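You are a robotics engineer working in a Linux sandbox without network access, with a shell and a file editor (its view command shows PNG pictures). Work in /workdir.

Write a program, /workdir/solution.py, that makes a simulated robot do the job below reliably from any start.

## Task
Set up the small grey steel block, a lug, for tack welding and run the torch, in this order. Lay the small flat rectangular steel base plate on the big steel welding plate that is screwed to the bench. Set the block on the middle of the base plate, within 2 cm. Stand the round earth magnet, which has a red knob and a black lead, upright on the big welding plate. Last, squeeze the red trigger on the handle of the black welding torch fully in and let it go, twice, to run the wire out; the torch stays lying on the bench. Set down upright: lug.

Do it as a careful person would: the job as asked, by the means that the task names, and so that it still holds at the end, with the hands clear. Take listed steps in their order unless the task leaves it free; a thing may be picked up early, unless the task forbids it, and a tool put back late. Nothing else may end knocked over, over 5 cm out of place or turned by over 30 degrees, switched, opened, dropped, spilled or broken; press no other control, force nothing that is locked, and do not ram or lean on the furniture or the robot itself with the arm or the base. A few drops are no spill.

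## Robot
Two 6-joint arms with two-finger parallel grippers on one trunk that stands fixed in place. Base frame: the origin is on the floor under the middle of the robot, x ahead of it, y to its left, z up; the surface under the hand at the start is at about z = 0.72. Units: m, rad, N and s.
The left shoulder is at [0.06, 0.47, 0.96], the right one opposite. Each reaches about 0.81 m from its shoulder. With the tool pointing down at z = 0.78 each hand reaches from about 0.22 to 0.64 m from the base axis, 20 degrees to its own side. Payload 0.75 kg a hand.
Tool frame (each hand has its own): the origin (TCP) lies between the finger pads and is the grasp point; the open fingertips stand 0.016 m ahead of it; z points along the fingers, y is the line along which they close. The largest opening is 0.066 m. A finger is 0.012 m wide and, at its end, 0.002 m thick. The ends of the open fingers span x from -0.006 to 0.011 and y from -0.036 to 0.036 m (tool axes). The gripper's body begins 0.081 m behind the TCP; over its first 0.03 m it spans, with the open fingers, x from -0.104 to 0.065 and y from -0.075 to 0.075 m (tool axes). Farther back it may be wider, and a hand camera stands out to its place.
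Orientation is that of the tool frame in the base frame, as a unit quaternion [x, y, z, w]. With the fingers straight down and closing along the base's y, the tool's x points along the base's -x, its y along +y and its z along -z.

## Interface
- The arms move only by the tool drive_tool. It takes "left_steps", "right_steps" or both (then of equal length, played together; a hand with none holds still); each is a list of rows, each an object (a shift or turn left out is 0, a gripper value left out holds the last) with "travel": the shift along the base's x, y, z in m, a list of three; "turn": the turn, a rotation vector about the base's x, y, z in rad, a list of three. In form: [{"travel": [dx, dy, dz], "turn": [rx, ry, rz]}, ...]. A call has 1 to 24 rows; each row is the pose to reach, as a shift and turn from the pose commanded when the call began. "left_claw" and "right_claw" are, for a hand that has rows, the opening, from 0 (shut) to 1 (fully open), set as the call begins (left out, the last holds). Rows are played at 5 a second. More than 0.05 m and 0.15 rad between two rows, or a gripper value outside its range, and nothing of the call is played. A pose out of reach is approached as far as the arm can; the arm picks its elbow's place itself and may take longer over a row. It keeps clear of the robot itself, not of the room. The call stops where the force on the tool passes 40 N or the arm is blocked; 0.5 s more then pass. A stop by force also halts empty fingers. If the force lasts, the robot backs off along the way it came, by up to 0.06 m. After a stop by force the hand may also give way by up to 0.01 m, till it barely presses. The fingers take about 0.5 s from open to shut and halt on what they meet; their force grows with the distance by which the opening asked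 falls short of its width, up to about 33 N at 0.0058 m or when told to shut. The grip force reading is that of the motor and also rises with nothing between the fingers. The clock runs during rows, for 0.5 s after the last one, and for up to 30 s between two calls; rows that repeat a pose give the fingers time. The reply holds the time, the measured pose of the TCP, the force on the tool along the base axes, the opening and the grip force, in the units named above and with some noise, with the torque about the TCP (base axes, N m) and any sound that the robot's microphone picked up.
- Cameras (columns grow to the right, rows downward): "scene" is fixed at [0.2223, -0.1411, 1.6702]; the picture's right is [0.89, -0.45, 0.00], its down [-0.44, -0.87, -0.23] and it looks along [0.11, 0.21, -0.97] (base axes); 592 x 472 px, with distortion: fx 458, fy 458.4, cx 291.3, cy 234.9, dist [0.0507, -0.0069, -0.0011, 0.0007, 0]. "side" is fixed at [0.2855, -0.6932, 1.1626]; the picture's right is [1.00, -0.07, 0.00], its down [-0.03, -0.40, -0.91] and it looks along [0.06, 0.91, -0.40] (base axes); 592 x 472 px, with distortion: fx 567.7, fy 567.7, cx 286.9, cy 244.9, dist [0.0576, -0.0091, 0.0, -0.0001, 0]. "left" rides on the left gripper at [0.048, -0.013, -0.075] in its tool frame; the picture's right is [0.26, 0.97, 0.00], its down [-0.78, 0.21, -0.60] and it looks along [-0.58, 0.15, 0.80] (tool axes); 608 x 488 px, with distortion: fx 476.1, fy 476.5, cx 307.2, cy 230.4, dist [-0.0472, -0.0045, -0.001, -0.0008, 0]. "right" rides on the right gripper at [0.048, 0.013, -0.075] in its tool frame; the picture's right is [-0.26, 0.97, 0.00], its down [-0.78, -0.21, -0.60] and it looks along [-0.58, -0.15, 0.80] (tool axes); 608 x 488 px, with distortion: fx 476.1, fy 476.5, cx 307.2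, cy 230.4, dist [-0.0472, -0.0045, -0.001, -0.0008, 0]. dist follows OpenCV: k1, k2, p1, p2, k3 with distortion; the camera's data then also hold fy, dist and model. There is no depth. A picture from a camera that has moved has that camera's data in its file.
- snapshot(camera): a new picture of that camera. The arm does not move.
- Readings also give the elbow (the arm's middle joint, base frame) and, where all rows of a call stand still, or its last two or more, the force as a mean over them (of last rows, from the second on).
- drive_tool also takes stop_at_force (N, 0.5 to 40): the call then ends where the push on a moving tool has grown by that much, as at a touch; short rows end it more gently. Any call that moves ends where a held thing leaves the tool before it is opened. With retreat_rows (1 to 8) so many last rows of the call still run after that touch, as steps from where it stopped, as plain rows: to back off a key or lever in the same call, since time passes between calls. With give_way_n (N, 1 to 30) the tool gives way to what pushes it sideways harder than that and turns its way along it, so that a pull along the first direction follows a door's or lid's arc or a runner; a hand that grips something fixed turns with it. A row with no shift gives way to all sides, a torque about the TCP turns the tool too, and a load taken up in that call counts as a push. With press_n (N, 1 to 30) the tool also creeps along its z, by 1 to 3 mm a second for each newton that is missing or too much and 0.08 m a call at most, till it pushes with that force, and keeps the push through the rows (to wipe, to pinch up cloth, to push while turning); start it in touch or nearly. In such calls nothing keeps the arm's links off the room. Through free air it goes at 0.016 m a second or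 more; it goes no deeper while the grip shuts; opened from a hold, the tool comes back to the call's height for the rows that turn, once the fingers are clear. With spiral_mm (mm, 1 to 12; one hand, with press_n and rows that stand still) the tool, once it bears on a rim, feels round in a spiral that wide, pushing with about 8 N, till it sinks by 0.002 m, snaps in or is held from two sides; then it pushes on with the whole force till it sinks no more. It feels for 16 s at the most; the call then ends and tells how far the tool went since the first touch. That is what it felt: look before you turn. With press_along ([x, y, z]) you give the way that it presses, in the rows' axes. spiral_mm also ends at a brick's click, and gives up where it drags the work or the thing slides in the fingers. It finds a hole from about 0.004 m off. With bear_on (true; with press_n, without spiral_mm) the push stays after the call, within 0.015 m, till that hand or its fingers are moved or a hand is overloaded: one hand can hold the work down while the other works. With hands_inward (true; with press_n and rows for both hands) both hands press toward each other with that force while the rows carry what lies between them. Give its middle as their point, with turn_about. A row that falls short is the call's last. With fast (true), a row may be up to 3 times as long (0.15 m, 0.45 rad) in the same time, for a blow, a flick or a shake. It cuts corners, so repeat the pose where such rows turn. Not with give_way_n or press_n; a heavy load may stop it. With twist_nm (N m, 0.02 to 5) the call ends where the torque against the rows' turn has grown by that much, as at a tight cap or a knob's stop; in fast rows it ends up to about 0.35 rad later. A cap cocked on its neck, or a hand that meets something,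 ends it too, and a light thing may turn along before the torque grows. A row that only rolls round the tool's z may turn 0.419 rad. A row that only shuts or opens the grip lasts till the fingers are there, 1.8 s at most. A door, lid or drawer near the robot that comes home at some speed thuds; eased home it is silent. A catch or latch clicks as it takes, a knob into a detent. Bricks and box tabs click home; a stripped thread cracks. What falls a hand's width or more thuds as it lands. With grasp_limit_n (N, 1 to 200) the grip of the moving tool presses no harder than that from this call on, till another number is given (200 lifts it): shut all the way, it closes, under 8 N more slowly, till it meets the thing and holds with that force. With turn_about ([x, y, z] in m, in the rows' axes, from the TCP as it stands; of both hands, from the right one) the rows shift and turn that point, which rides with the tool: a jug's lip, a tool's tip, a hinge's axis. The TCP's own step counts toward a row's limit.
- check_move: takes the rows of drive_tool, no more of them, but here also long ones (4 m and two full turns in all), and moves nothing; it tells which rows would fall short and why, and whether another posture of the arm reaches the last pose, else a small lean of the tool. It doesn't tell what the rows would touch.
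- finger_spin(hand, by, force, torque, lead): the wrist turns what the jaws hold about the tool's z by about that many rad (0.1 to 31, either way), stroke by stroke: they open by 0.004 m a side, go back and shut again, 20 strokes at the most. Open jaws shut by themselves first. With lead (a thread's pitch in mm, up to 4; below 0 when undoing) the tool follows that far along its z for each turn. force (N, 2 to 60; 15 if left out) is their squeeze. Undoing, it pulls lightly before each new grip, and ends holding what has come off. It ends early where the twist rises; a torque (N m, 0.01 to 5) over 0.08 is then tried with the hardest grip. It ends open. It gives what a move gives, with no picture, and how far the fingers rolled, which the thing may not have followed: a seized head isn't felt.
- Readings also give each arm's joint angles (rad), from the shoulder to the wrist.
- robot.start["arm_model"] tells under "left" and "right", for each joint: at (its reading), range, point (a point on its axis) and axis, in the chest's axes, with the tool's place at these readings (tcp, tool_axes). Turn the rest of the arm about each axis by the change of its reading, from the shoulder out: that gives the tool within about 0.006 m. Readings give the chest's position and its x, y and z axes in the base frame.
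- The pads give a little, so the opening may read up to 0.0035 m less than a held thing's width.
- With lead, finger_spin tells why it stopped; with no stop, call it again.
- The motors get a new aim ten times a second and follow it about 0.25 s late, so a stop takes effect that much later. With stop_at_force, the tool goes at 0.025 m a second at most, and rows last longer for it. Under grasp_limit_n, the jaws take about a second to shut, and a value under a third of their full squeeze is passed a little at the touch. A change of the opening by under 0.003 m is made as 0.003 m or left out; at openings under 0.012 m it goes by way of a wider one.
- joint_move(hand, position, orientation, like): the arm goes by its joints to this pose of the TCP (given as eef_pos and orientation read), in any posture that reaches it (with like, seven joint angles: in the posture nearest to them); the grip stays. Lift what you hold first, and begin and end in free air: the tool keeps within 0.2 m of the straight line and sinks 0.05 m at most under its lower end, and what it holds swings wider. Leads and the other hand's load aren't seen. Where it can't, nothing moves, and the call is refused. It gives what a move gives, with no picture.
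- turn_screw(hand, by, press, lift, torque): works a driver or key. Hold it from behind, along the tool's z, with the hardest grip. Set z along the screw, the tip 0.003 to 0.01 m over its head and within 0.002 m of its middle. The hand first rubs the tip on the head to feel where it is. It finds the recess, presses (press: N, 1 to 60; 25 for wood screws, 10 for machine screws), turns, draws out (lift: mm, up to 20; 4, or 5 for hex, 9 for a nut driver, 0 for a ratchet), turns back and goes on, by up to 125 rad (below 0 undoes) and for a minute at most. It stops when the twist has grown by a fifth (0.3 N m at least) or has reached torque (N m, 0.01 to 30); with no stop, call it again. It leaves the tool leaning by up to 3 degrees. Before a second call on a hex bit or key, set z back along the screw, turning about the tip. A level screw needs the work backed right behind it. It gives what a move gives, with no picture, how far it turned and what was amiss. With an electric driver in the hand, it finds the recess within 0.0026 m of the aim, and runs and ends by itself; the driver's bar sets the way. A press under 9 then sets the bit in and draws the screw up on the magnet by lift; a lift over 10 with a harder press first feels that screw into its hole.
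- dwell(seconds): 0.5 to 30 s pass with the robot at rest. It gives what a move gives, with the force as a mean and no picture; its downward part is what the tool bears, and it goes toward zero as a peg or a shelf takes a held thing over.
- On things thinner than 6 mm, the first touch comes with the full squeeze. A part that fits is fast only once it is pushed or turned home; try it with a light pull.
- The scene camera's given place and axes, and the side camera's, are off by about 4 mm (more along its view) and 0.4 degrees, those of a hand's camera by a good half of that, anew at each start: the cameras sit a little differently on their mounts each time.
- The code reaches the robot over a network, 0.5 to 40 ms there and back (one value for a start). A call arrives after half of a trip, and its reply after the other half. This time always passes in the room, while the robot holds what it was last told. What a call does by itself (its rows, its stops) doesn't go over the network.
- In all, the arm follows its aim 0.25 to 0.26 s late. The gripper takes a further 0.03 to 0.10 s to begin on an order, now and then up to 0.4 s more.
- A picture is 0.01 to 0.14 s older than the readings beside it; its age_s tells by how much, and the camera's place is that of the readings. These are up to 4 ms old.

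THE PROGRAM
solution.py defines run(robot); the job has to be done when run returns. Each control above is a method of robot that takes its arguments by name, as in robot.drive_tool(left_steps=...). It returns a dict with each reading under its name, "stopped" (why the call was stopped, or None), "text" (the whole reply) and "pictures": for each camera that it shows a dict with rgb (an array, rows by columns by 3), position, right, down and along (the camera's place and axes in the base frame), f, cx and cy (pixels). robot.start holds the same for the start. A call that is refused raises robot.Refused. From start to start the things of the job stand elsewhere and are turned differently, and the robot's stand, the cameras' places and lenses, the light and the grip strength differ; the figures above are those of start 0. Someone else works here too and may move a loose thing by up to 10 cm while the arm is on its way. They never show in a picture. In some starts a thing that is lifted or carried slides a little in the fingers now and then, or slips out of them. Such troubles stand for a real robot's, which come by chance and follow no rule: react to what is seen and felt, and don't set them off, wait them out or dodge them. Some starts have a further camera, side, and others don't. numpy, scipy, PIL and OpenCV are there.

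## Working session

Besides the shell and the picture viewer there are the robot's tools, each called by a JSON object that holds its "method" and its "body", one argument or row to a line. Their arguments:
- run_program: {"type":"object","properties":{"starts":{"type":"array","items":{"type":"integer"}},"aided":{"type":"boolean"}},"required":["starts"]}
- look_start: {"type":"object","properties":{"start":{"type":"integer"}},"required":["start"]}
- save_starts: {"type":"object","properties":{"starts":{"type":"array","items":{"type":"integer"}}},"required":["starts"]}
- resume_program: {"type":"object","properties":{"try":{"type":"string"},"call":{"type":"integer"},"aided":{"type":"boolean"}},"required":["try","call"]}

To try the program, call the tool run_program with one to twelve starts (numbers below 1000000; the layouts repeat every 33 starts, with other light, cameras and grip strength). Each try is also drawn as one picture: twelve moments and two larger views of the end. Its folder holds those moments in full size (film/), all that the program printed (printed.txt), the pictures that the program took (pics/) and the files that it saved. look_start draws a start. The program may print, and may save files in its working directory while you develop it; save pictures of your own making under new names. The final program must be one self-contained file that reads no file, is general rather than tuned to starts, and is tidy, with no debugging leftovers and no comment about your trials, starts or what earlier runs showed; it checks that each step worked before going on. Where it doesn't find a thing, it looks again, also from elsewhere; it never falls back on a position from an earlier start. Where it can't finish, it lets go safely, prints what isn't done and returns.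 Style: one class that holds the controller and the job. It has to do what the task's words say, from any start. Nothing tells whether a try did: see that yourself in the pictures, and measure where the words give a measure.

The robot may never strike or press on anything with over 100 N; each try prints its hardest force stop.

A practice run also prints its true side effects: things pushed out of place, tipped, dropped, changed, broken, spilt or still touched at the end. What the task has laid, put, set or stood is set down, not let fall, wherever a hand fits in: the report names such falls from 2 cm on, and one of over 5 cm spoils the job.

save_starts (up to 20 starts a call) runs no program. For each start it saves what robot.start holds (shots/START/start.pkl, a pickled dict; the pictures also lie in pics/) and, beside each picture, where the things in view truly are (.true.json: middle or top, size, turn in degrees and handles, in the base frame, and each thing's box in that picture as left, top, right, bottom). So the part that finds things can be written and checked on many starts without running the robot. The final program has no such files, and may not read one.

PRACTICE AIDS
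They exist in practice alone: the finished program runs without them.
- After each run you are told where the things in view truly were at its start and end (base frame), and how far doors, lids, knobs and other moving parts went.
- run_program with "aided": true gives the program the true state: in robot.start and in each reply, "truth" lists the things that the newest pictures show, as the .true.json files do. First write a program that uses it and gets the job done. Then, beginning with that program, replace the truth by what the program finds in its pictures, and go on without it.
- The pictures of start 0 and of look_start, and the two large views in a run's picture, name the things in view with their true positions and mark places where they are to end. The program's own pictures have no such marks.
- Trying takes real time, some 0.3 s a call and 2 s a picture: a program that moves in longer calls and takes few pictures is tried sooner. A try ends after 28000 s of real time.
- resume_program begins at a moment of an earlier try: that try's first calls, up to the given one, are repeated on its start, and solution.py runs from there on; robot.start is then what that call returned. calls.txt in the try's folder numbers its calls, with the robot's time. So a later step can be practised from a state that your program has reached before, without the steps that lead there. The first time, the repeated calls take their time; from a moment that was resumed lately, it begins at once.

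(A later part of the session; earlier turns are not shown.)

{"method": "run_program", "body": {
  "starts": [222,223,224,225,226,227,228,229,230,231,232,244]
}}

```text
start 222: the program ran to its end; ended at 383 s after 148 calls; force stops 0; side effects: none; picture: runs/042_start222/film.png
truly, at the start (base frame, m): steel base plate middle [0.352, 0.091, 0.724], turned 48.0 degrees; welding plate top [0.55, 0.24, 0.732], turned -90.0 degrees; steel lug middle [0.371, 0.255, 0.735], turned -128.0 degrees; steel base plate top top [0.352, 0.091, 0.728], turned 48.0 degrees; earth magnet middle [0.567, -0.02, 0.743], turned -170.0 degrees; torch trigger middle [0.444, -0.207, 0.735], slid to -0.0 (shut 0.0, open 0.005); welding torch middle [0.435, -0.186, 0.735], turned -90.0 degrees; pliers middle [0.552, 0.477, 0.728], turned 5.0 degrees; drive wheel middle [0.65, -0.165, 0.85], turned to 0.0 degrees (shut 0.0, open 360.0); bench grinder start button middle [0.572, -0.249, 0.765], slid to -0.0 (shut 0.0, open 0.005); wire brush middle [0.535, 0.565, 0.74], turned 0.0 degrees; bench grinder stop button middle [0.572, -0.293, 0.765], slid to -0.0 (shut 0.0, open 0.005); earth lead middle [0.543, -0.338, 0.727]
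truly, at the end (base frame, m): steel base plate middle [0.492, 0.312, 0.736], turned 49.0 degrees; welding plate top [0.55, 0.24, 0.732], turned -90.0 degrees; steel lug middle [0.494, 0.311, 0.755], turned -131.0 degrees; steel base plate top top [0.492, 0.312, 0.74], turned 49.0 degrees; earth magnet middle [0.456, 0.105, 0.755], turned -135.0 degrees; torch trigger middle [0.44, -0.207, 0.735], slid to -0.0 (shut 0.0, open 0.005)
truly, parts that move: torch trigger slides from 0 (shut) to 5 (open) mm: -0 at the start, -0 to 5 on the way, -0 at the end; drive wheel turns from 0 (shut) to 360 (open) degrees: 0 at the start, 0 to 0 on the way, 0 at the end; bench grinder start button slides from 0 (shut) to 5 (open) mm: -0 at the start, -0 to -0 on the way, -0 at the end; bench grinder stop button slides from 0 (shut) to 5 (open) mm: -0 at the start, -0 to -0 on the way, -0 at the end; welder power switch turns from 0 (shut) to 90 (open) degrees: 90 at the start, 90 to 90 on the way, 90 at the end; current dial turns from -60 (shut) to 60 (open) degrees: 0 at the start, 0 to 0 on the way, 0 at the end
Setback: the left hand stopped in row 7 (left hand): the held thing left the tool; the commanded pose is now the measured one.
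Setback: the hand does not see the thing as it was.
The job is done.

start 223: the program ran to its end; ended at 601 s after 182 calls; force stops 0; side effects: none; picture: runs/042_start223/film.png
truly, at the start (base frame, m): steel base plate middle [0.395, -0.007, 0.724], turned -22.0 degrees; welding plate top [0.6, 0.19, 0.732], turned -90.0 degrees; steel lug middle [0.253, 0.069, 0.735], turned -49.0 degrees; steel base plate top top [0.395, -0.007, 0.728], turned -22.0 degrees; earth magnet middle [0.598, -0.062, 0.743], turned 21.0 degrees; torch trigger middle [0.494, -0.257, 0.735], slid to -0.0 (shut 0.0, open 0.005); welding torch middle [0.485, -0.236, 0.735], turned -90.0 degrees; drive wheel middle [0.7, -0.215, 0.85], turned to 0.0 degrees (shut 0.0, open 360.0); bench grinder start button middle [0.622, -0.299, 0.765], slid to -0.0 (shut 0.0, open 0.005); pliers middle [0.602, 0.427, 0.728], turned 5.0 degrees; bench grinder stop button middle [0.622, -0.343, 0.765], slid to -0.0 (shut 0.0, open 0.005)
truly, at the end (base frame, m): steel base plate middle [0.529, 0.261, 0.736], turned 15.0 degrees; welding plate top [0.6, 0.19, 0.732], turned -90.0 degrees; steel lug middle [0.533, 0.266, 0.755], turned -56.0 degrees; steel base plate top top [0.529, 0.261, 0.74], turned 15.0 degrees; earth magnet middle [0.502, 0.067, 0.755], turned 27.0 degrees; torch trigger middle [0.492, -0.256, 0.735], slid to -0.0 (shut 0.0, open 0.005)
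truly, parts that move: torch trigger slides from 0 (shut) to 5 (open) mm: -0 at the start, -0 to 5.1 on the way, -0 at the end; drive wheel turns from 0 (shut) to 360 (open) degrees: 0 at the start, 0 to 0 on the way, 0 at the end; bench grinder start button slides from 0 (shut) to 5 (open) mm: -0 at the start, -0 to -0 on the way, -0 at the end; bench grinder stop button slides from 0 (shut) to 5 (open) mm: -0 at the start, -0 to -0 on the way, -0 at the end; bench scale tare button slides from 0 (shut) to 2 (open) mm: -0 at the start, -0 to -0 on the way, -0 at the end; welder power switch turns from 0 (shut) to 90 (open) degrees: 90 at the start, 90 to 90 on the way, 90 at the end
Setback: the left hand stopped in row 7 (left hand): the held thing left the tool; the commanded pose is now the measured one.
Setback: the left hand stopped in row 5 (left hand): the held thing left the tool; the commanded pose is now the measured one.
The job is done.

start 224: the program ran to its end; ended at 669 s after 205 calls; force stops 0; side effects: none; picture: runs/042_start224/film.png
truly, at the start (base frame, m): steel base plate middle [0.261, -0.099, 0.724], turned 103.0 degrees; welding plate top [0.6, 0.19, 0.732], turned -90.0 degrees; steel lug middle [0.287, 0.246, 0.735], turned 138.0 degrees; steel base plate top top [0.261, -0.099, 0.728], turned 103.0 degrees; earth magnet middle [0.603, -0.089, 0.743], turned 142.0 degrees; torch trigger middle [0.494, -0.256, 0.735], slid to -0.0 (shut 0.0, open 0.005); welding torch middle [0.485, -0.236, 0.735], turned -90.0 degrees; pliers middle [0.602, 0.427, 0.728], turned 5.0 degrees; drive wheel middle [0.7, -0.215, 0.85], turned to 0.0 degrees (shut 0.0, open 360.0); bench grinder start button middle [0.622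, -0.299, 0.765], slid to -0.0 (shut 0.0, open 0.005); bench grinder stop button middle [0.622, -0.343, 0.765], slid to -0.0 (shut 0.0, open 0.005); earth lead middle [0.585, -0.357, 0.727]
truly, at the end (base frame, m): steel base plate middle [0.55, 0.258, 0.736], turned 112.0 degrees; welding plate top [0.6, 0.19, 0.732], turned -90.0 degrees; steel lug middle [0.548, 0.26, 0.755], turned 11.0 degrees; steel base plate top top [0.55, 0.258, 0.74], turned 112.0 degrees; earth magnet middle [0.511, 0.06, 0.755], turned -175.0 degrees; torch trigger middle [0.49, -0.256, 0.735], slid to -0.0 (shut 0.0, open 0.005)
truly, parts that move: torch trigger slides from 0 (shut) to 5 (open) mm: -0 at the start, -0 to 5 on the way, -0 at the end; drive wheel turns from 0 (shut) to 360 (open) degrees: 0 at the start, 0 to 0 on the way, 0 at the end; bench grinder start button slides from 0 (shut) to 5 (open) mm: -0 at the start, -0 to -0 on the way, -0 at the end; bench grinder stop button slides from 0 (shut) to 5 (open) mm: -0 at the start, -0 to -0 on the way, -0 at the end; welder power switch turns from 0 (shut) to 90 (open) degrees: 90 at the start, 90 to 90 on the way, 90 at the end; current dial turns from -60 (shut) to 60 (open) degrees: 0 at the start, 0 to 0 on the way, 0 at the end
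Setback: the hand does not see the thing as it was.
The job is done.

start 225: the program ran to its end; ended at 627 s after 190 calls; force stops 0; side effects: none; picture: runs/042_start225/film.png
truly, at the start (base frame, m): steel base plate middle [0.227, 0.045, 0.724], turned 6.0 degrees; welding plate top [0.6, 0.19, 0.732], turned -90.0 degrees; steel lug middle [0.237, 0.262, 0.735], turned 19.0 degrees; steel base plate top top [0.227, 0.045, 0.728], turned 6.0 degrees; earth magnet middle [0.598, -0.103, 0.743], turned -86.0 degrees; torch trigger middle [0.494, -0.257, 0.735], slid to -0.0 (shut 0.0, open 0.005); welding torch middle [0.485, -0.236, 0.735], turned -90.0 degrees; drive wheel middle [0.7, -0.215, 0.85], turned to 0.0 degrees (shut 0.0, open 360.0); bench grinder start button middle [0.622, -0.299, 0.765], slid to -0.0 (shut 0.0, open 0.005); bench grinder stop button middle [0.622, -0.343, 0.765], slid to -0.0 (shut 0.0, open 0.005); earth lead middle [0.568, -0.405, 0.741]; pliers middle [0.602, 0.427, 0.728], turned 5.0 degrees
truly, at the end (base frame, m): steel base plate middle [0.545, 0.265, 0.736], turned 99.0 degrees; welding plate top [0.6, 0.19, 0.732], turned -90.0 degrees; steel lug middle [0.547, 0.264, 0.755], turned 109.0 degrees; steel base plate top top [0.545, 0.265, 0.74], turned 99.0 degrees; earth magnet middle [0.509, 0.073, 0.755], turned -67.0 degrees; torch trigger middle [0.491, -0.256, 0.735], slid to -0.0 (shut 0.0, open 0.005)
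truly, parts that move: torch trigger slides from 0 (shut) to 5 (open) mm: -0 at the start, -0 to 5 on the way, -0 at the end; drive wheel turns from 0 (shut) to 360 (open) degrees: 0 at the start, 0 to 0 on the way, 0 at the end; bench grinder start button slides from 0 (shut) to 5 (open) mm: -0 at the start, -0 to -0 on the way, -0 at the end; bench grinder stop button slides from 0 (shut) to 5 (open) mm: -0 at the start, -0 to -0 on the way, -0 at the end; bench scale tare button slides from 0 (shut) to 2 (open) mm: -0 at the start, -0 to -0 on the way, -0 at the end
Setback: the hand does not see the thing as it was.
Setback: the hand does not see the thing as it was.
Setback: the right hand stopped in row 18 (right hand): the held thing left the tool; the commanded pose is now the measured one.
The job is done.

start 226: the program ran to its end; ended at 388 s after 128 calls; force stops 0; side effects: none; picture: runs/042_start226/film.png
truly, at the start (base frame, m): steel base plate middle [0.286, -0.085, 0.724], turned -112.0 degrees; welding plate top [0.629, -0.219, 0.732], turned -135.0 degrees; steel lug middle [0.54, -0.001, 0.735], turned -25.0 degrees; steel base plate top top [0.286, -0.085, 0.728], turned -112.0 degrees; earth magnet middle [0.431, -0.443, 0.743], turned -178.0 degrees; torch trigger middle [0.239, -0.46, 0.735], slid to -0.0 (shut 0.0, open 0.005); drive wheel middle [0.414, -0.576, 0.85], turned to 0.0 degrees (shut 0.0, open 360.0); welding torch middle [0.247, -0.439, 0.735], turned -135.0 degrees; bench grinder start button middle [0.299, -0.581, 0.765], slid to -0.0 (shut 0.0, open 0.005); bench grinder stop button middle [0.268, -0.612, 0.765], slid to -0.0 (shut 0.0, open 0.005); earth lead middle [0.222, -0.622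, 0.727]; quench pot middle [0.573, -0.608, 0.773], turned -135.0 degrees
truly, at the end (base frame, m): steel base plate middle [0.557, -0.209, 0.736], turned -140.0 degrees; welding plate top [0.629, -0.219, 0.732], turned -135.0 degrees; steel lug middle [0.557, -0.197, 0.755], turned -19.0 degrees; steel base plate top top [0.557, -0.209, 0.74], turned -140.0 degrees; earth magnet middle [0.564, -0.333, 0.755], turned -131.0 degrees; torch trigger middle [0.233, -0.454, 0.735], slid to -0.0 (shut 0.0, open 0.005); welding torch middle [0.241, -0.433, 0.735], turned -134.0 degrees
truly, parts that move: torch trigger slides from 0 (shut) to 5 (open) mm: -0 at the start, -0 to 5.1 on the way, -0 at the end; drive wheel turns from 0 (shut) to 360 (open) degrees: 0 at the start, 0 to 0 on the way, 0 at the end; bench grinder start button slides from 0 (shut) to 5 (open) mm: -0 at the start, -0 to -0 on the way, -0 at the end; bench grinder stop button slides from 0 (shut) to 5 (open) mm: -0 at the start, -0 to -0 on the way, -0 at the end; bench scale tare button slides from 0 (shut) to 2 (open) mm: -0 at the start, -0 to -0 on the way, -0 at the end; welder power switch turns from 0 (shut) to 90 (open) degrees: 90 at the start, 90 to 90 on the way, 90 at the end; current dial turns from -60 (shut) to 60 (open) degrees: 0 at the start, 0 to 0 on the way, 0 at the end
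The job is done.

start 227: the program ran to its end; ended at 734 s after 222 calls; force stops 0; side effects: none; picture: runs/042_start227/film.png
truly, at the start (base frame, m): steel base plate middle [0.251, 0.06, 0.724], turned 97.0 degrees; welding plate top [0.6, 0.29, 0.732], turned -90.0 degrees; steel lug middle [0.249, 0.191, 0.735], turned -171.0 degrees; steel base plate top top [0.251, 0.06, 0.728], turned 97.0 degrees; earth magnet middle [0.587, 0.02, 0.743], turned 121.0 degrees; torch trigger middle [0.494, -0.157, 0.735], slid to -0.0 (shut 0.0, open 0.005); welding torch middle [0.485, -0.136, 0.735], turned -90.0 degrees; pliers middle [0.602, 0.527, 0.728], turned 5.0 degrees; bench grinder start button middle [0.622, -0.199, 0.765], slid to -0.0 (shut 0.0, open 0.005); earth lead middle [0.579, -0.242, 0.727]; bench grinder stop button middle [0.622, -0.243, 0.765], slid to -0.0 (shut 0.0, open 0.005); drive wheel middle [0.7, -0.115, 0.85], turned to 0.0 degrees (shut 0.0, open 360.0); wire brush middle [0.585, 0.615, 0.74], turned 0.0 degrees
truly, at the end (base frame, m): steel base plate middle [0.551, 0.362, 0.736], turned 104.0 degrees; welding plate top [0.6, 0.29, 0.732], turned -90.0 degrees; steel lug middle [0.554, 0.367, 0.755], turned -87.0 degrees; steel base plate top top [0.551, 0.362, 0.74], turned 104.0 degrees; earth magnet middle [0.513, 0.165, 0.755], turned 165.0 degrees; torch trigger middle [0.489, -0.157, 0.735], slid to -0.0 (shut 0.0, open 0.005)
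truly, parts that move: torch trigger slides from 0 (shut) to 5 (open) mm: -0 at the start, -0 to 5 on the way, -0 at the end; bench grinder start button slides from 0 (shut) to 5 (open) mm: -0 at the start, -0 to -0 on the way, -0 at the end; bench grinder stop button slides from 0 (shut) to 5 (open) mm: -0 at the start, -0 to -0 on the way, -0 at the end; drive wheel turns from 0 (shut) to 360 (open) degrees: 0 at the start, 0 to 0 on the way, 0 at the end; welder power switch turns from 0 (shut) to 90 (open) degrees: 90 at the start, 90 to 90 on the way, 90 at the end; current dial turns from -60 (shut) to 60 (open) degrees: 0 at the start, 0 to 0 on the way, 0 at the end
Setback: the hand does not see the thing as it was.
Setback: the left hand stopped in row 8 (left hand): the held thing left the tool; the commanded pose is now the measured one.
The job is done.

start 228: the program ran to its end; ended at 442 s after 147 calls; force stops 0; side effects: none; picture: runs/042_start228/film.png
truly, at the start (base frame, m): steel base plate middle [0.219, 0.07, 0.724], turned 96.0 degrees; welding plate top [0.6, 0.19, 0.732], turned -90.0 degrees; steel lug middle [0.432, 0.099, 0.735], turned -8.0 degrees; steel base plate top top [0.219, 0.07, 0.728], turned 96.0 degrees; earth magnet middle [0.596, -0.078, 0.743], turned 170.0 degrees; torch trigger middle [0.494, -0.257, 0.735], slid to -0.0 (shut 0.0, open 0.005); welding torch middle [0.485, -0.236, 0.735], turned -90.0 degrees; drive wheel middle [0.7, -0.215, 0.85], turned to 0.0 degrees (shut 0.0, open 360.0); bench grinder start button middle [0.622, -0.299, 0.765], slid to -0.0 (shut 0.0, open 0.005); bench grinder stop button middle [0.622, -0.343, 0.765], slid to -0.0 (shut 0.0, open 0.005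); earth lead middle [0.591, -0.382, 0.727]; pliers middle [0.602, 0.427, 0.728], turned 5.0 degrees
truly, at the end (base frame, m): steel base plate middle [0.538, 0.294, 0.736], turned 101.0 degrees; welding plate top [0.6, 0.19, 0.732], turned -90.0 degrees; steel lug middle [0.538, 0.294, 0.755], turned 12.0 degrees; steel base plate top top [0.538, 0.294, 0.74], turned 101.0 degrees; earth magnet middle [0.504, 0.057, 0.755], turned -154.0 degrees; torch trigger middle [0.491, -0.256, 0.735], slid to -0.0 (shut 0.0, open 0.005)
truly, parts that move: torch trigger slides from 0 (shut) to 5 (open) mm: -0 at the start, -0 to 5.1 on the way, -0 at the end; drive wheel turns from 0 (shut) to 360 (open) degrees: 0 at the start, 0 to 0 on the way, 0 at the end; bench grinder start button slides from 0 (shut) to 5 (open) mm: -0 at the start, -0 to -0 on the way, -0 at the end; bench grinder stop button slides from 0 (shut) to 5 (open) mm: -0 at the start, -0 to -0 on the way, -0 at the end; bench scale tare button slides from 0 (shut) to 2 (open) mm: -0 at the start, -0 to -0 on the way, -0 at the end
The job is done.

start 229: the program ran to its end; ended at 617 s after 183 calls; force stops 0; side effects: none; picture: runs/042_start229/film.png
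truly, at the start (base frame, m): steel base plate middle [0.37, 0.069, 0.724], turned 116.0 degrees; welding plate top [0.6, 0.24, 0.732], turned -90.0 degrees; steel lug middle [0.332, 0.188, 0.735], turned 17.0 degrees; steel base plate top top [0.37, 0.069, 0.728], turned 116.0 degrees; earth magnet middle [0.58, -0.1, 0.743], turned 72.0 degrees; torch trigger middle [0.494, -0.207, 0.735], slid to -0.0 (shut 0.0, open 0.005); welding torch middle [0.485, -0.186, 0.735], turned -90.0 degrees; earth lead middle [0.58, -0.266, 0.732]; bench grinder start button middle [0.622, -0.249, 0.765], slid to -0.0 (shut 0.0, open 0.005); drive wheel middle [0.7, -0.165, 0.85], turned to 0.0 degrees (shut 0.0, open 360.0); bench grinder stop button middle [0.622, -0.293, 0.765], slid to -0.0 (shut 0.0, open 0.005); pliers middle [0.602, 0.477, 0.728], turned 5.0 degrees
truly, at the end (base frame, m): steel base plate middle [0.544, 0.314, 0.736], turned 119.0 degrees; welding plate top [0.6, 0.24, 0.732], turned -90.0 degrees; steel lug middle [0.544, 0.311, 0.755], turned 19.0 degrees; steel base plate top top [0.544, 0.314, 0.74], turned 119.0 degrees; earth magnet middle [0.514, 0.099, 0.755], turned 96.0 degrees; torch trigger middle [0.492, -0.206, 0.735], slid to -0.0 (shut 0.0, open 0.005)
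truly, parts that move: torch trigger slides from 0 (shut) to 5 (open) mm: -0 at the start, -0 to 5.1 on the way, -0 at the end; bench grinder start button slides from 0 (shut) to 5 (open) mm: -0 at the start, -0 to -0 on the way, -0 at the end; drive wheel turns from 0 (shut) to 360 (open) degrees: 0 at the start, 0 to 0 on the way, 0 at the end; bench grinder stop button slides from 0 (shut) to 5 (open) mm: -0 at the start, -0 to -0 on the way, -0 at the end; welder power switch turns from 0 (shut) to 90 (open) degrees: 90 at the start, 90 to 90 on the way, 90 at the end; current dial turns from -60 (shut) to 60 (open) degrees: 0 at the start, 0 to 0 on the way, 0 at the end; trigger mode switch turns from 0 (shut) to 90 (open) degrees: 0 at the start, 0 to 0 on the way, 0 at the end
The job is done.

start 230: the program ran to its end; ended at 484 s after 143 calls; force stops 1, the hardest at 40 N; side effects: none; picture: runs/042_start230/film.png
truly, at the start (base frame, m): steel base plate middle [0.347, 0.022, 0.724], turned 41.0 degrees; welding plate top [0.6, 0.19, 0.732], turned -90.0 degrees; steel lug middle [0.427, 0.219, 0.735], turned 29.0 degrees; steel base plate top top [0.347, 0.022, 0.728], turned 41.0 degrees; earth magnet middle [0.581, -0.082, 0.743], turned -93.0 degrees; torch trigger middle [0.494, -0.256, 0.735], slid to -0.0 (shut 0.0, open 0.005); welding torch middle [0.485, -0.236, 0.735], turned -90.0 degrees; drive wheel middle [0.7, -0.215, 0.85], turned to 0.0 degrees (shut 0.0, open 360.0); bench grinder start button middle [0.622, -0.299, 0.765], slid to -0.0 (shut 0.0, open 0.005); bench grinder stop button middle [0.622, -0.343, 0.765], slid to -0.0 (shut 0.0, open 0.005); earth lead middle [0.564, -0.404, 0.739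]
truly, at the end (base frame, m): steel base plate middle [0.534, 0.288, 0.736], turned 43.0 degrees; welding plate top [0.6, 0.19, 0.732], turned -90.0 degrees; steel lug middle [0.54, 0.293, 0.755], turned 33.0 degrees; steel base plate top top [0.534, 0.288, 0.74], turned 43.0 degrees; earth magnet middle [0.5, 0.06, 0.755], turned -71.0 degrees; torch trigger middle [0.492, -0.257, 0.735], slid to -0.0 (shut 0.0, open 0.005)
truly, parts that move: torch trigger slides from 0 (shut) to 5 (open) mm: -0 at the start, -0 to 5.1 on the way, -0 at the end; drive wheel turns from 0 (shut) to 360 (open) degrees: 0 at the start, 0 to 0 on the way, 0 at the end; bench grinder start button slides from 0 (shut) to 5 (open) mm: -0 at the start, -0 to -0 on the way, -0 at the end; bench grinder stop button slides from 0 (shut) to 5 (open) mm: -0 at the start, -0 to -0 on the way, -0 at the end
The job is done.

start 231: the program ran to its end; ended at 414 s after 140 calls; force stops 1, the hardest at 40 N; side effects: none; picture: runs/042_start231/film.png
truly, at the start (base frame, m): steel base plate middle [0.292, 0.04, 0.724], turned 98.0 degrees; welding plate top [0.55, 0.24, 0.732], turned -90.0 degrees; steel lug middle [0.308, 0.267, 0.735], turned 147.0 degrees; steel base plate top top [0.292, 0.04, 0.728], turned 98.0 degrees; earth magnet middle [0.577, -0.094, 0.743], turned 29.0 degrees; torch trigger middle [0.444, -0.207, 0.735], slid to -0.0 (shut 0.0, open 0.005); welding torch middle [0.435, -0.186, 0.735], turned -90.0 degrees; drive wheel middle [0.65, -0.165, 0.85], turned to 0.0 degrees (shut 0.0, open 360.0); bench grinder start button middle [0.572, -0.249, 0.765], slid to -0.0 (shut 0.0, open 0.005); bench grinder stop button middle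 [0.572, -0.293, 0.765], slid to -0.0 (shut 0.0, open 0.005); earth lead middle [0.565, -0.267, 0.736]; pliers middle [0.552, 0.477, 0.728], turned 5.0 degrees
truly, at the end (base frame, m): steel base plate middle [0.481, 0.315, 0.736], turned 102.0 degrees; welding plate top [0.55, 0.24, 0.732], turned -90.0 degrees; steel lug middle [0.477, 0.312, 0.755], turned 112.0 degrees; steel base plate top top [0.481, 0.315, 0.74], turned 102.0 degrees; earth magnet middle [0.464, 0.113, 0.755], turned 81.0 degrees; torch trigger middle [0.44, -0.207, 0.735], slid to -0.0 (shut 0.0, open 0.005)
truly, parts that move: torch trigger slides from 0 (shut) to 5 (open) mm: -0 at the start, -0 to 5.1 on the way, -0 at the end; drive wheel turns from 0 (shut) to 360 (open) degrees: 0 at the start, 0 to 0 on the way, 0 at the end; bench grinder start button slides from 0 (shut) to 5 (open) mm: -0 at the start, -0 to -0 on the way, -0 at the end; bench grinder stop button slides from 0 (shut) to 5 (open) mm: -0 at the start, -0 to -0 on the way, -0 at the end; welder power switch turns from 0 (shut) to 90 (open) degrees: 90 at the start, 90 to 90 on the way, 90 at the end
Setback: the hand does not see the thing as it was.
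The job is done.

start 232: the program ran to its end; ended at 401 s after 141 calls; force stops 0; side effects: none; picture: runs/042_start232/film.png
truly, at the start (base frame, m): steel base plate middle [0.323, 0.056, 0.724], turned -20.0 degrees; welding plate top [0.55, 0.24, 0.732], turned -90.0 degrees; steel lug middle [0.285, 0.276, 0.735], turned 7.0 degrees; steel base plate top top [0.323, 0.056, 0.728], turned -20.0 degrees; earth magnet middle [0.548, -0.007, 0.743], turned -150.0 degrees; torch trigger middle [0.444, -0.207, 0.735], slid to -0.0 (shut 0.0, open 0.005); welding torch middle [0.435, -0.186, 0.735], turned -90.0 degrees; pliers middle [0.552, 0.477, 0.728], turned 5.0 degrees; bench grinder start button middle [0.572, -0.249, 0.765], slid to -0.0 (shut 0.0, open 0.005); drive wheel middle [0.65, -0.165, 0.85], turned to 0.0 degrees (shut 0.0, open 360.0); bench grinder stop button middle [0.572, -0.293, 0.765], slid to -0.0 (shut 0.0, open 0.005); wire brush middle [0.535, 0.565, 0.74], turned 0.0 degrees
truly, at the end (base frame, m): steel base plate middle [0.495, 0.316, 0.736], turned -24.0 degrees; welding plate top [0.55, 0.24, 0.732], turned -90.0 degrees; steel lug middle [0.506, 0.31, 0.755], turned 16.0 degrees; steel base plate top top [0.495, 0.316, 0.74], turned -24.0 degrees; earth magnet middle [0.463, 0.099, 0.755], turned -164.0 degrees; torch trigger middle [0.441, -0.206, 0.735], slid to -0.0 (shut 0.0, open 0.005)
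truly, parts that move: torch trigger slides from 0 (shut) to 5 (open) mm: -0 at the start, -0 to 5.1 on the way, -0 at the end; bench grinder start button slides from 0 (shut) to 5 (open) mm: -0 at the start, -0 to -0 on the way, -0 at the end; drive wheel turns from 0 (shut) to 360 (open) degrees: 0 at the start, 0 to 0 on the way, 0 at the end; bench grinder stop button slides from 0 (shut) to 5 (open) mm: -0 at the start, -0 to -0 on the way, -0 at the end; welder power switch turns from 0 (shut) to 90 (open) degrees: 90 at the start, 90 to 90 on the way, 90 at the end; current dial turns from -60 (shut) to 60 (open) degrees: 0 at the start, 0 to 0 on the way, 0 at the end; trigger mode switch turns from 0 (shut) to 90 (open) degrees: 0 at the start, 0 to 0 on the way, 0 at the end
Setback: the left hand stopped in row 7 (left hand): the held thing left the tool; the commanded pose is now the measured one.
The job is done.

start 244: the program ran to its end; ended at 413 s after 146 calls; force stops 0; side effects: none; picture: runs/042_start244/film.png
truly, at the start (base frame, m): steel base plate middle [0.285, -0.126, 0.724], turned -15.0 degrees; welding plate top [0.55, 0.24, 0.732], turned -90.0 degrees; steel lug middle [0.345, 0.262, 0.735], turned -109.0 degrees; steel base plate top top [0.285, -0.126, 0.728], turned -15.0 degrees; earth magnet middle [0.553, 0.005, 0.743], turned 6.0 degrees; torch trigger middle [0.444, -0.207, 0.735], slid to -0.0 (shut 0.0, open 0.005); welding torch middle [0.435, -0.186, 0.735], turned -90.0 degrees; drive wheel middle [0.65, -0.165, 0.85], turned to 0.0 degrees (shut 0.0, open 360.0); bench grinder start button middle [0.572, -0.249, 0.765], slid to -0.0 (shut 0.0, open 0.005); bench grinder stop button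 middle [0.572, -0.293, 0.765], slid to -0.0 (shut 0.0, open 0.005); earth lead middle [0.577, -0.324, 0.727]; quench pot middle [0.785, -0.075, 0.773], turned -90.0 degrees
truly, at the end (base frame, m): steel base plate middle [0.49, 0.311, 0.736], turned -50.0 degrees; welding plate top [0.55, 0.24, 0.732], turned -90.0 degrees; steel lug middle [0.495, 0.313, 0.755], turned -110.0 degrees; steel base plate top top [0.49, 0.311, 0.74], turned -50.0 degrees; earth magnet middle [0.478, 0.119, 0.755], turned 19.0 degrees; torch trigger middle [0.443, -0.206, 0.735], slid to -0.0 (shut 0.0, open 0.005)
truly, parts that move: torch trigger slides from 0 (shut) to 5 (open) mm: -0 at the start, -0 to 5 on the way, -0 at the end; drive wheel turns from 0 (shut) to 360 (open) degrees: 0 at the start, 0 to 0 on the way, 0 at the end; bench grinder start button slides from 0 (shut) to 5 (open) mm: -0 at the start, -0 to -0 on the way, -0 at the end; bench grinder stop button slides from 0 (shut) to 5 (open) mm: -0 at the start, -0 to -0 on the way, -0 at the end; welder power switch turns from 0 (shut) to 90 (open) degrees: 90 at the start, 90 to 90 on the way, 90 at the end; current dial turns from -60 (shut) to 60 (open) degrees: 0 at the start, 0 to 0 on the way, 0 at the end
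The job is done.
```

View /workdir/runs/042_start223/film.png

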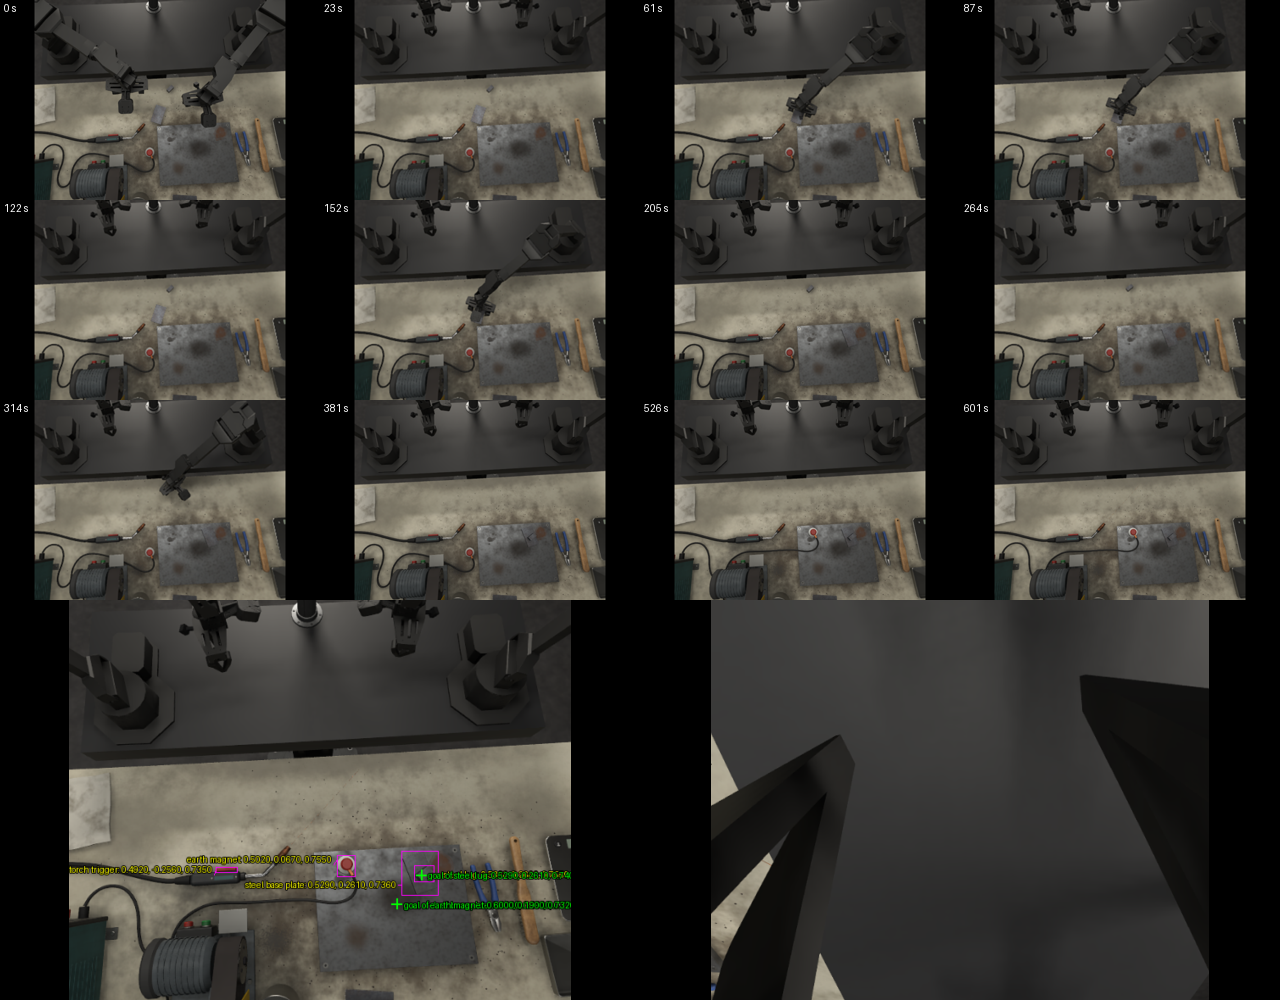

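```bash
cd /workdir/runs; ls 042_start223; tail -22 042_start223/calls.txt | cut -c1-220; cat ../dev/sb.sh
```

```text
calls.txt
film
film.png
pics
printed.txt
solution.py
161 553.7 s drive_tool
162 556.3 s drive_tool
163 556.3 s snapshot
164 558.0 s drive_tool
165 558.0 s snapshot
166 559.5 s drive_tool
167 561.3 s drive_tool
168 562.9 s drive_tool
169 564.4 s drive_tool
170 565.9 s drive_tool
171 568.3 s drive_tool
172 569.7 s drive_tool
173 571.8 s drive_tool
174 577.4 s drive_tool
175 579.9 s drive_tool
176 579.9 s snapshot
177 590.9 s drive_tool
178 592.4 s drive_tool
179 592.4 s snapshot
180 592.7 s snapshot
181 599.5 s drive_tool
182 600.8 s drive_tool
for d in /workdir/runs/$1_*; do s=$(basename $d); echo "=== $s"; python /workdir/dev/tr.py $s | cut -c1-130 | sed -E 's/steel |earth //; s/ goal.*//; s/tilt.*Setback//; s/PLAN //; s/ cost//; s/turn //; s/lean //; s/the hand does not see.*/unseen/' | awk '/^ /{printf "\n%s\n",$0;next}{printf "%s; ",$0}END{print ""}' | grep -v '^$'; done
```

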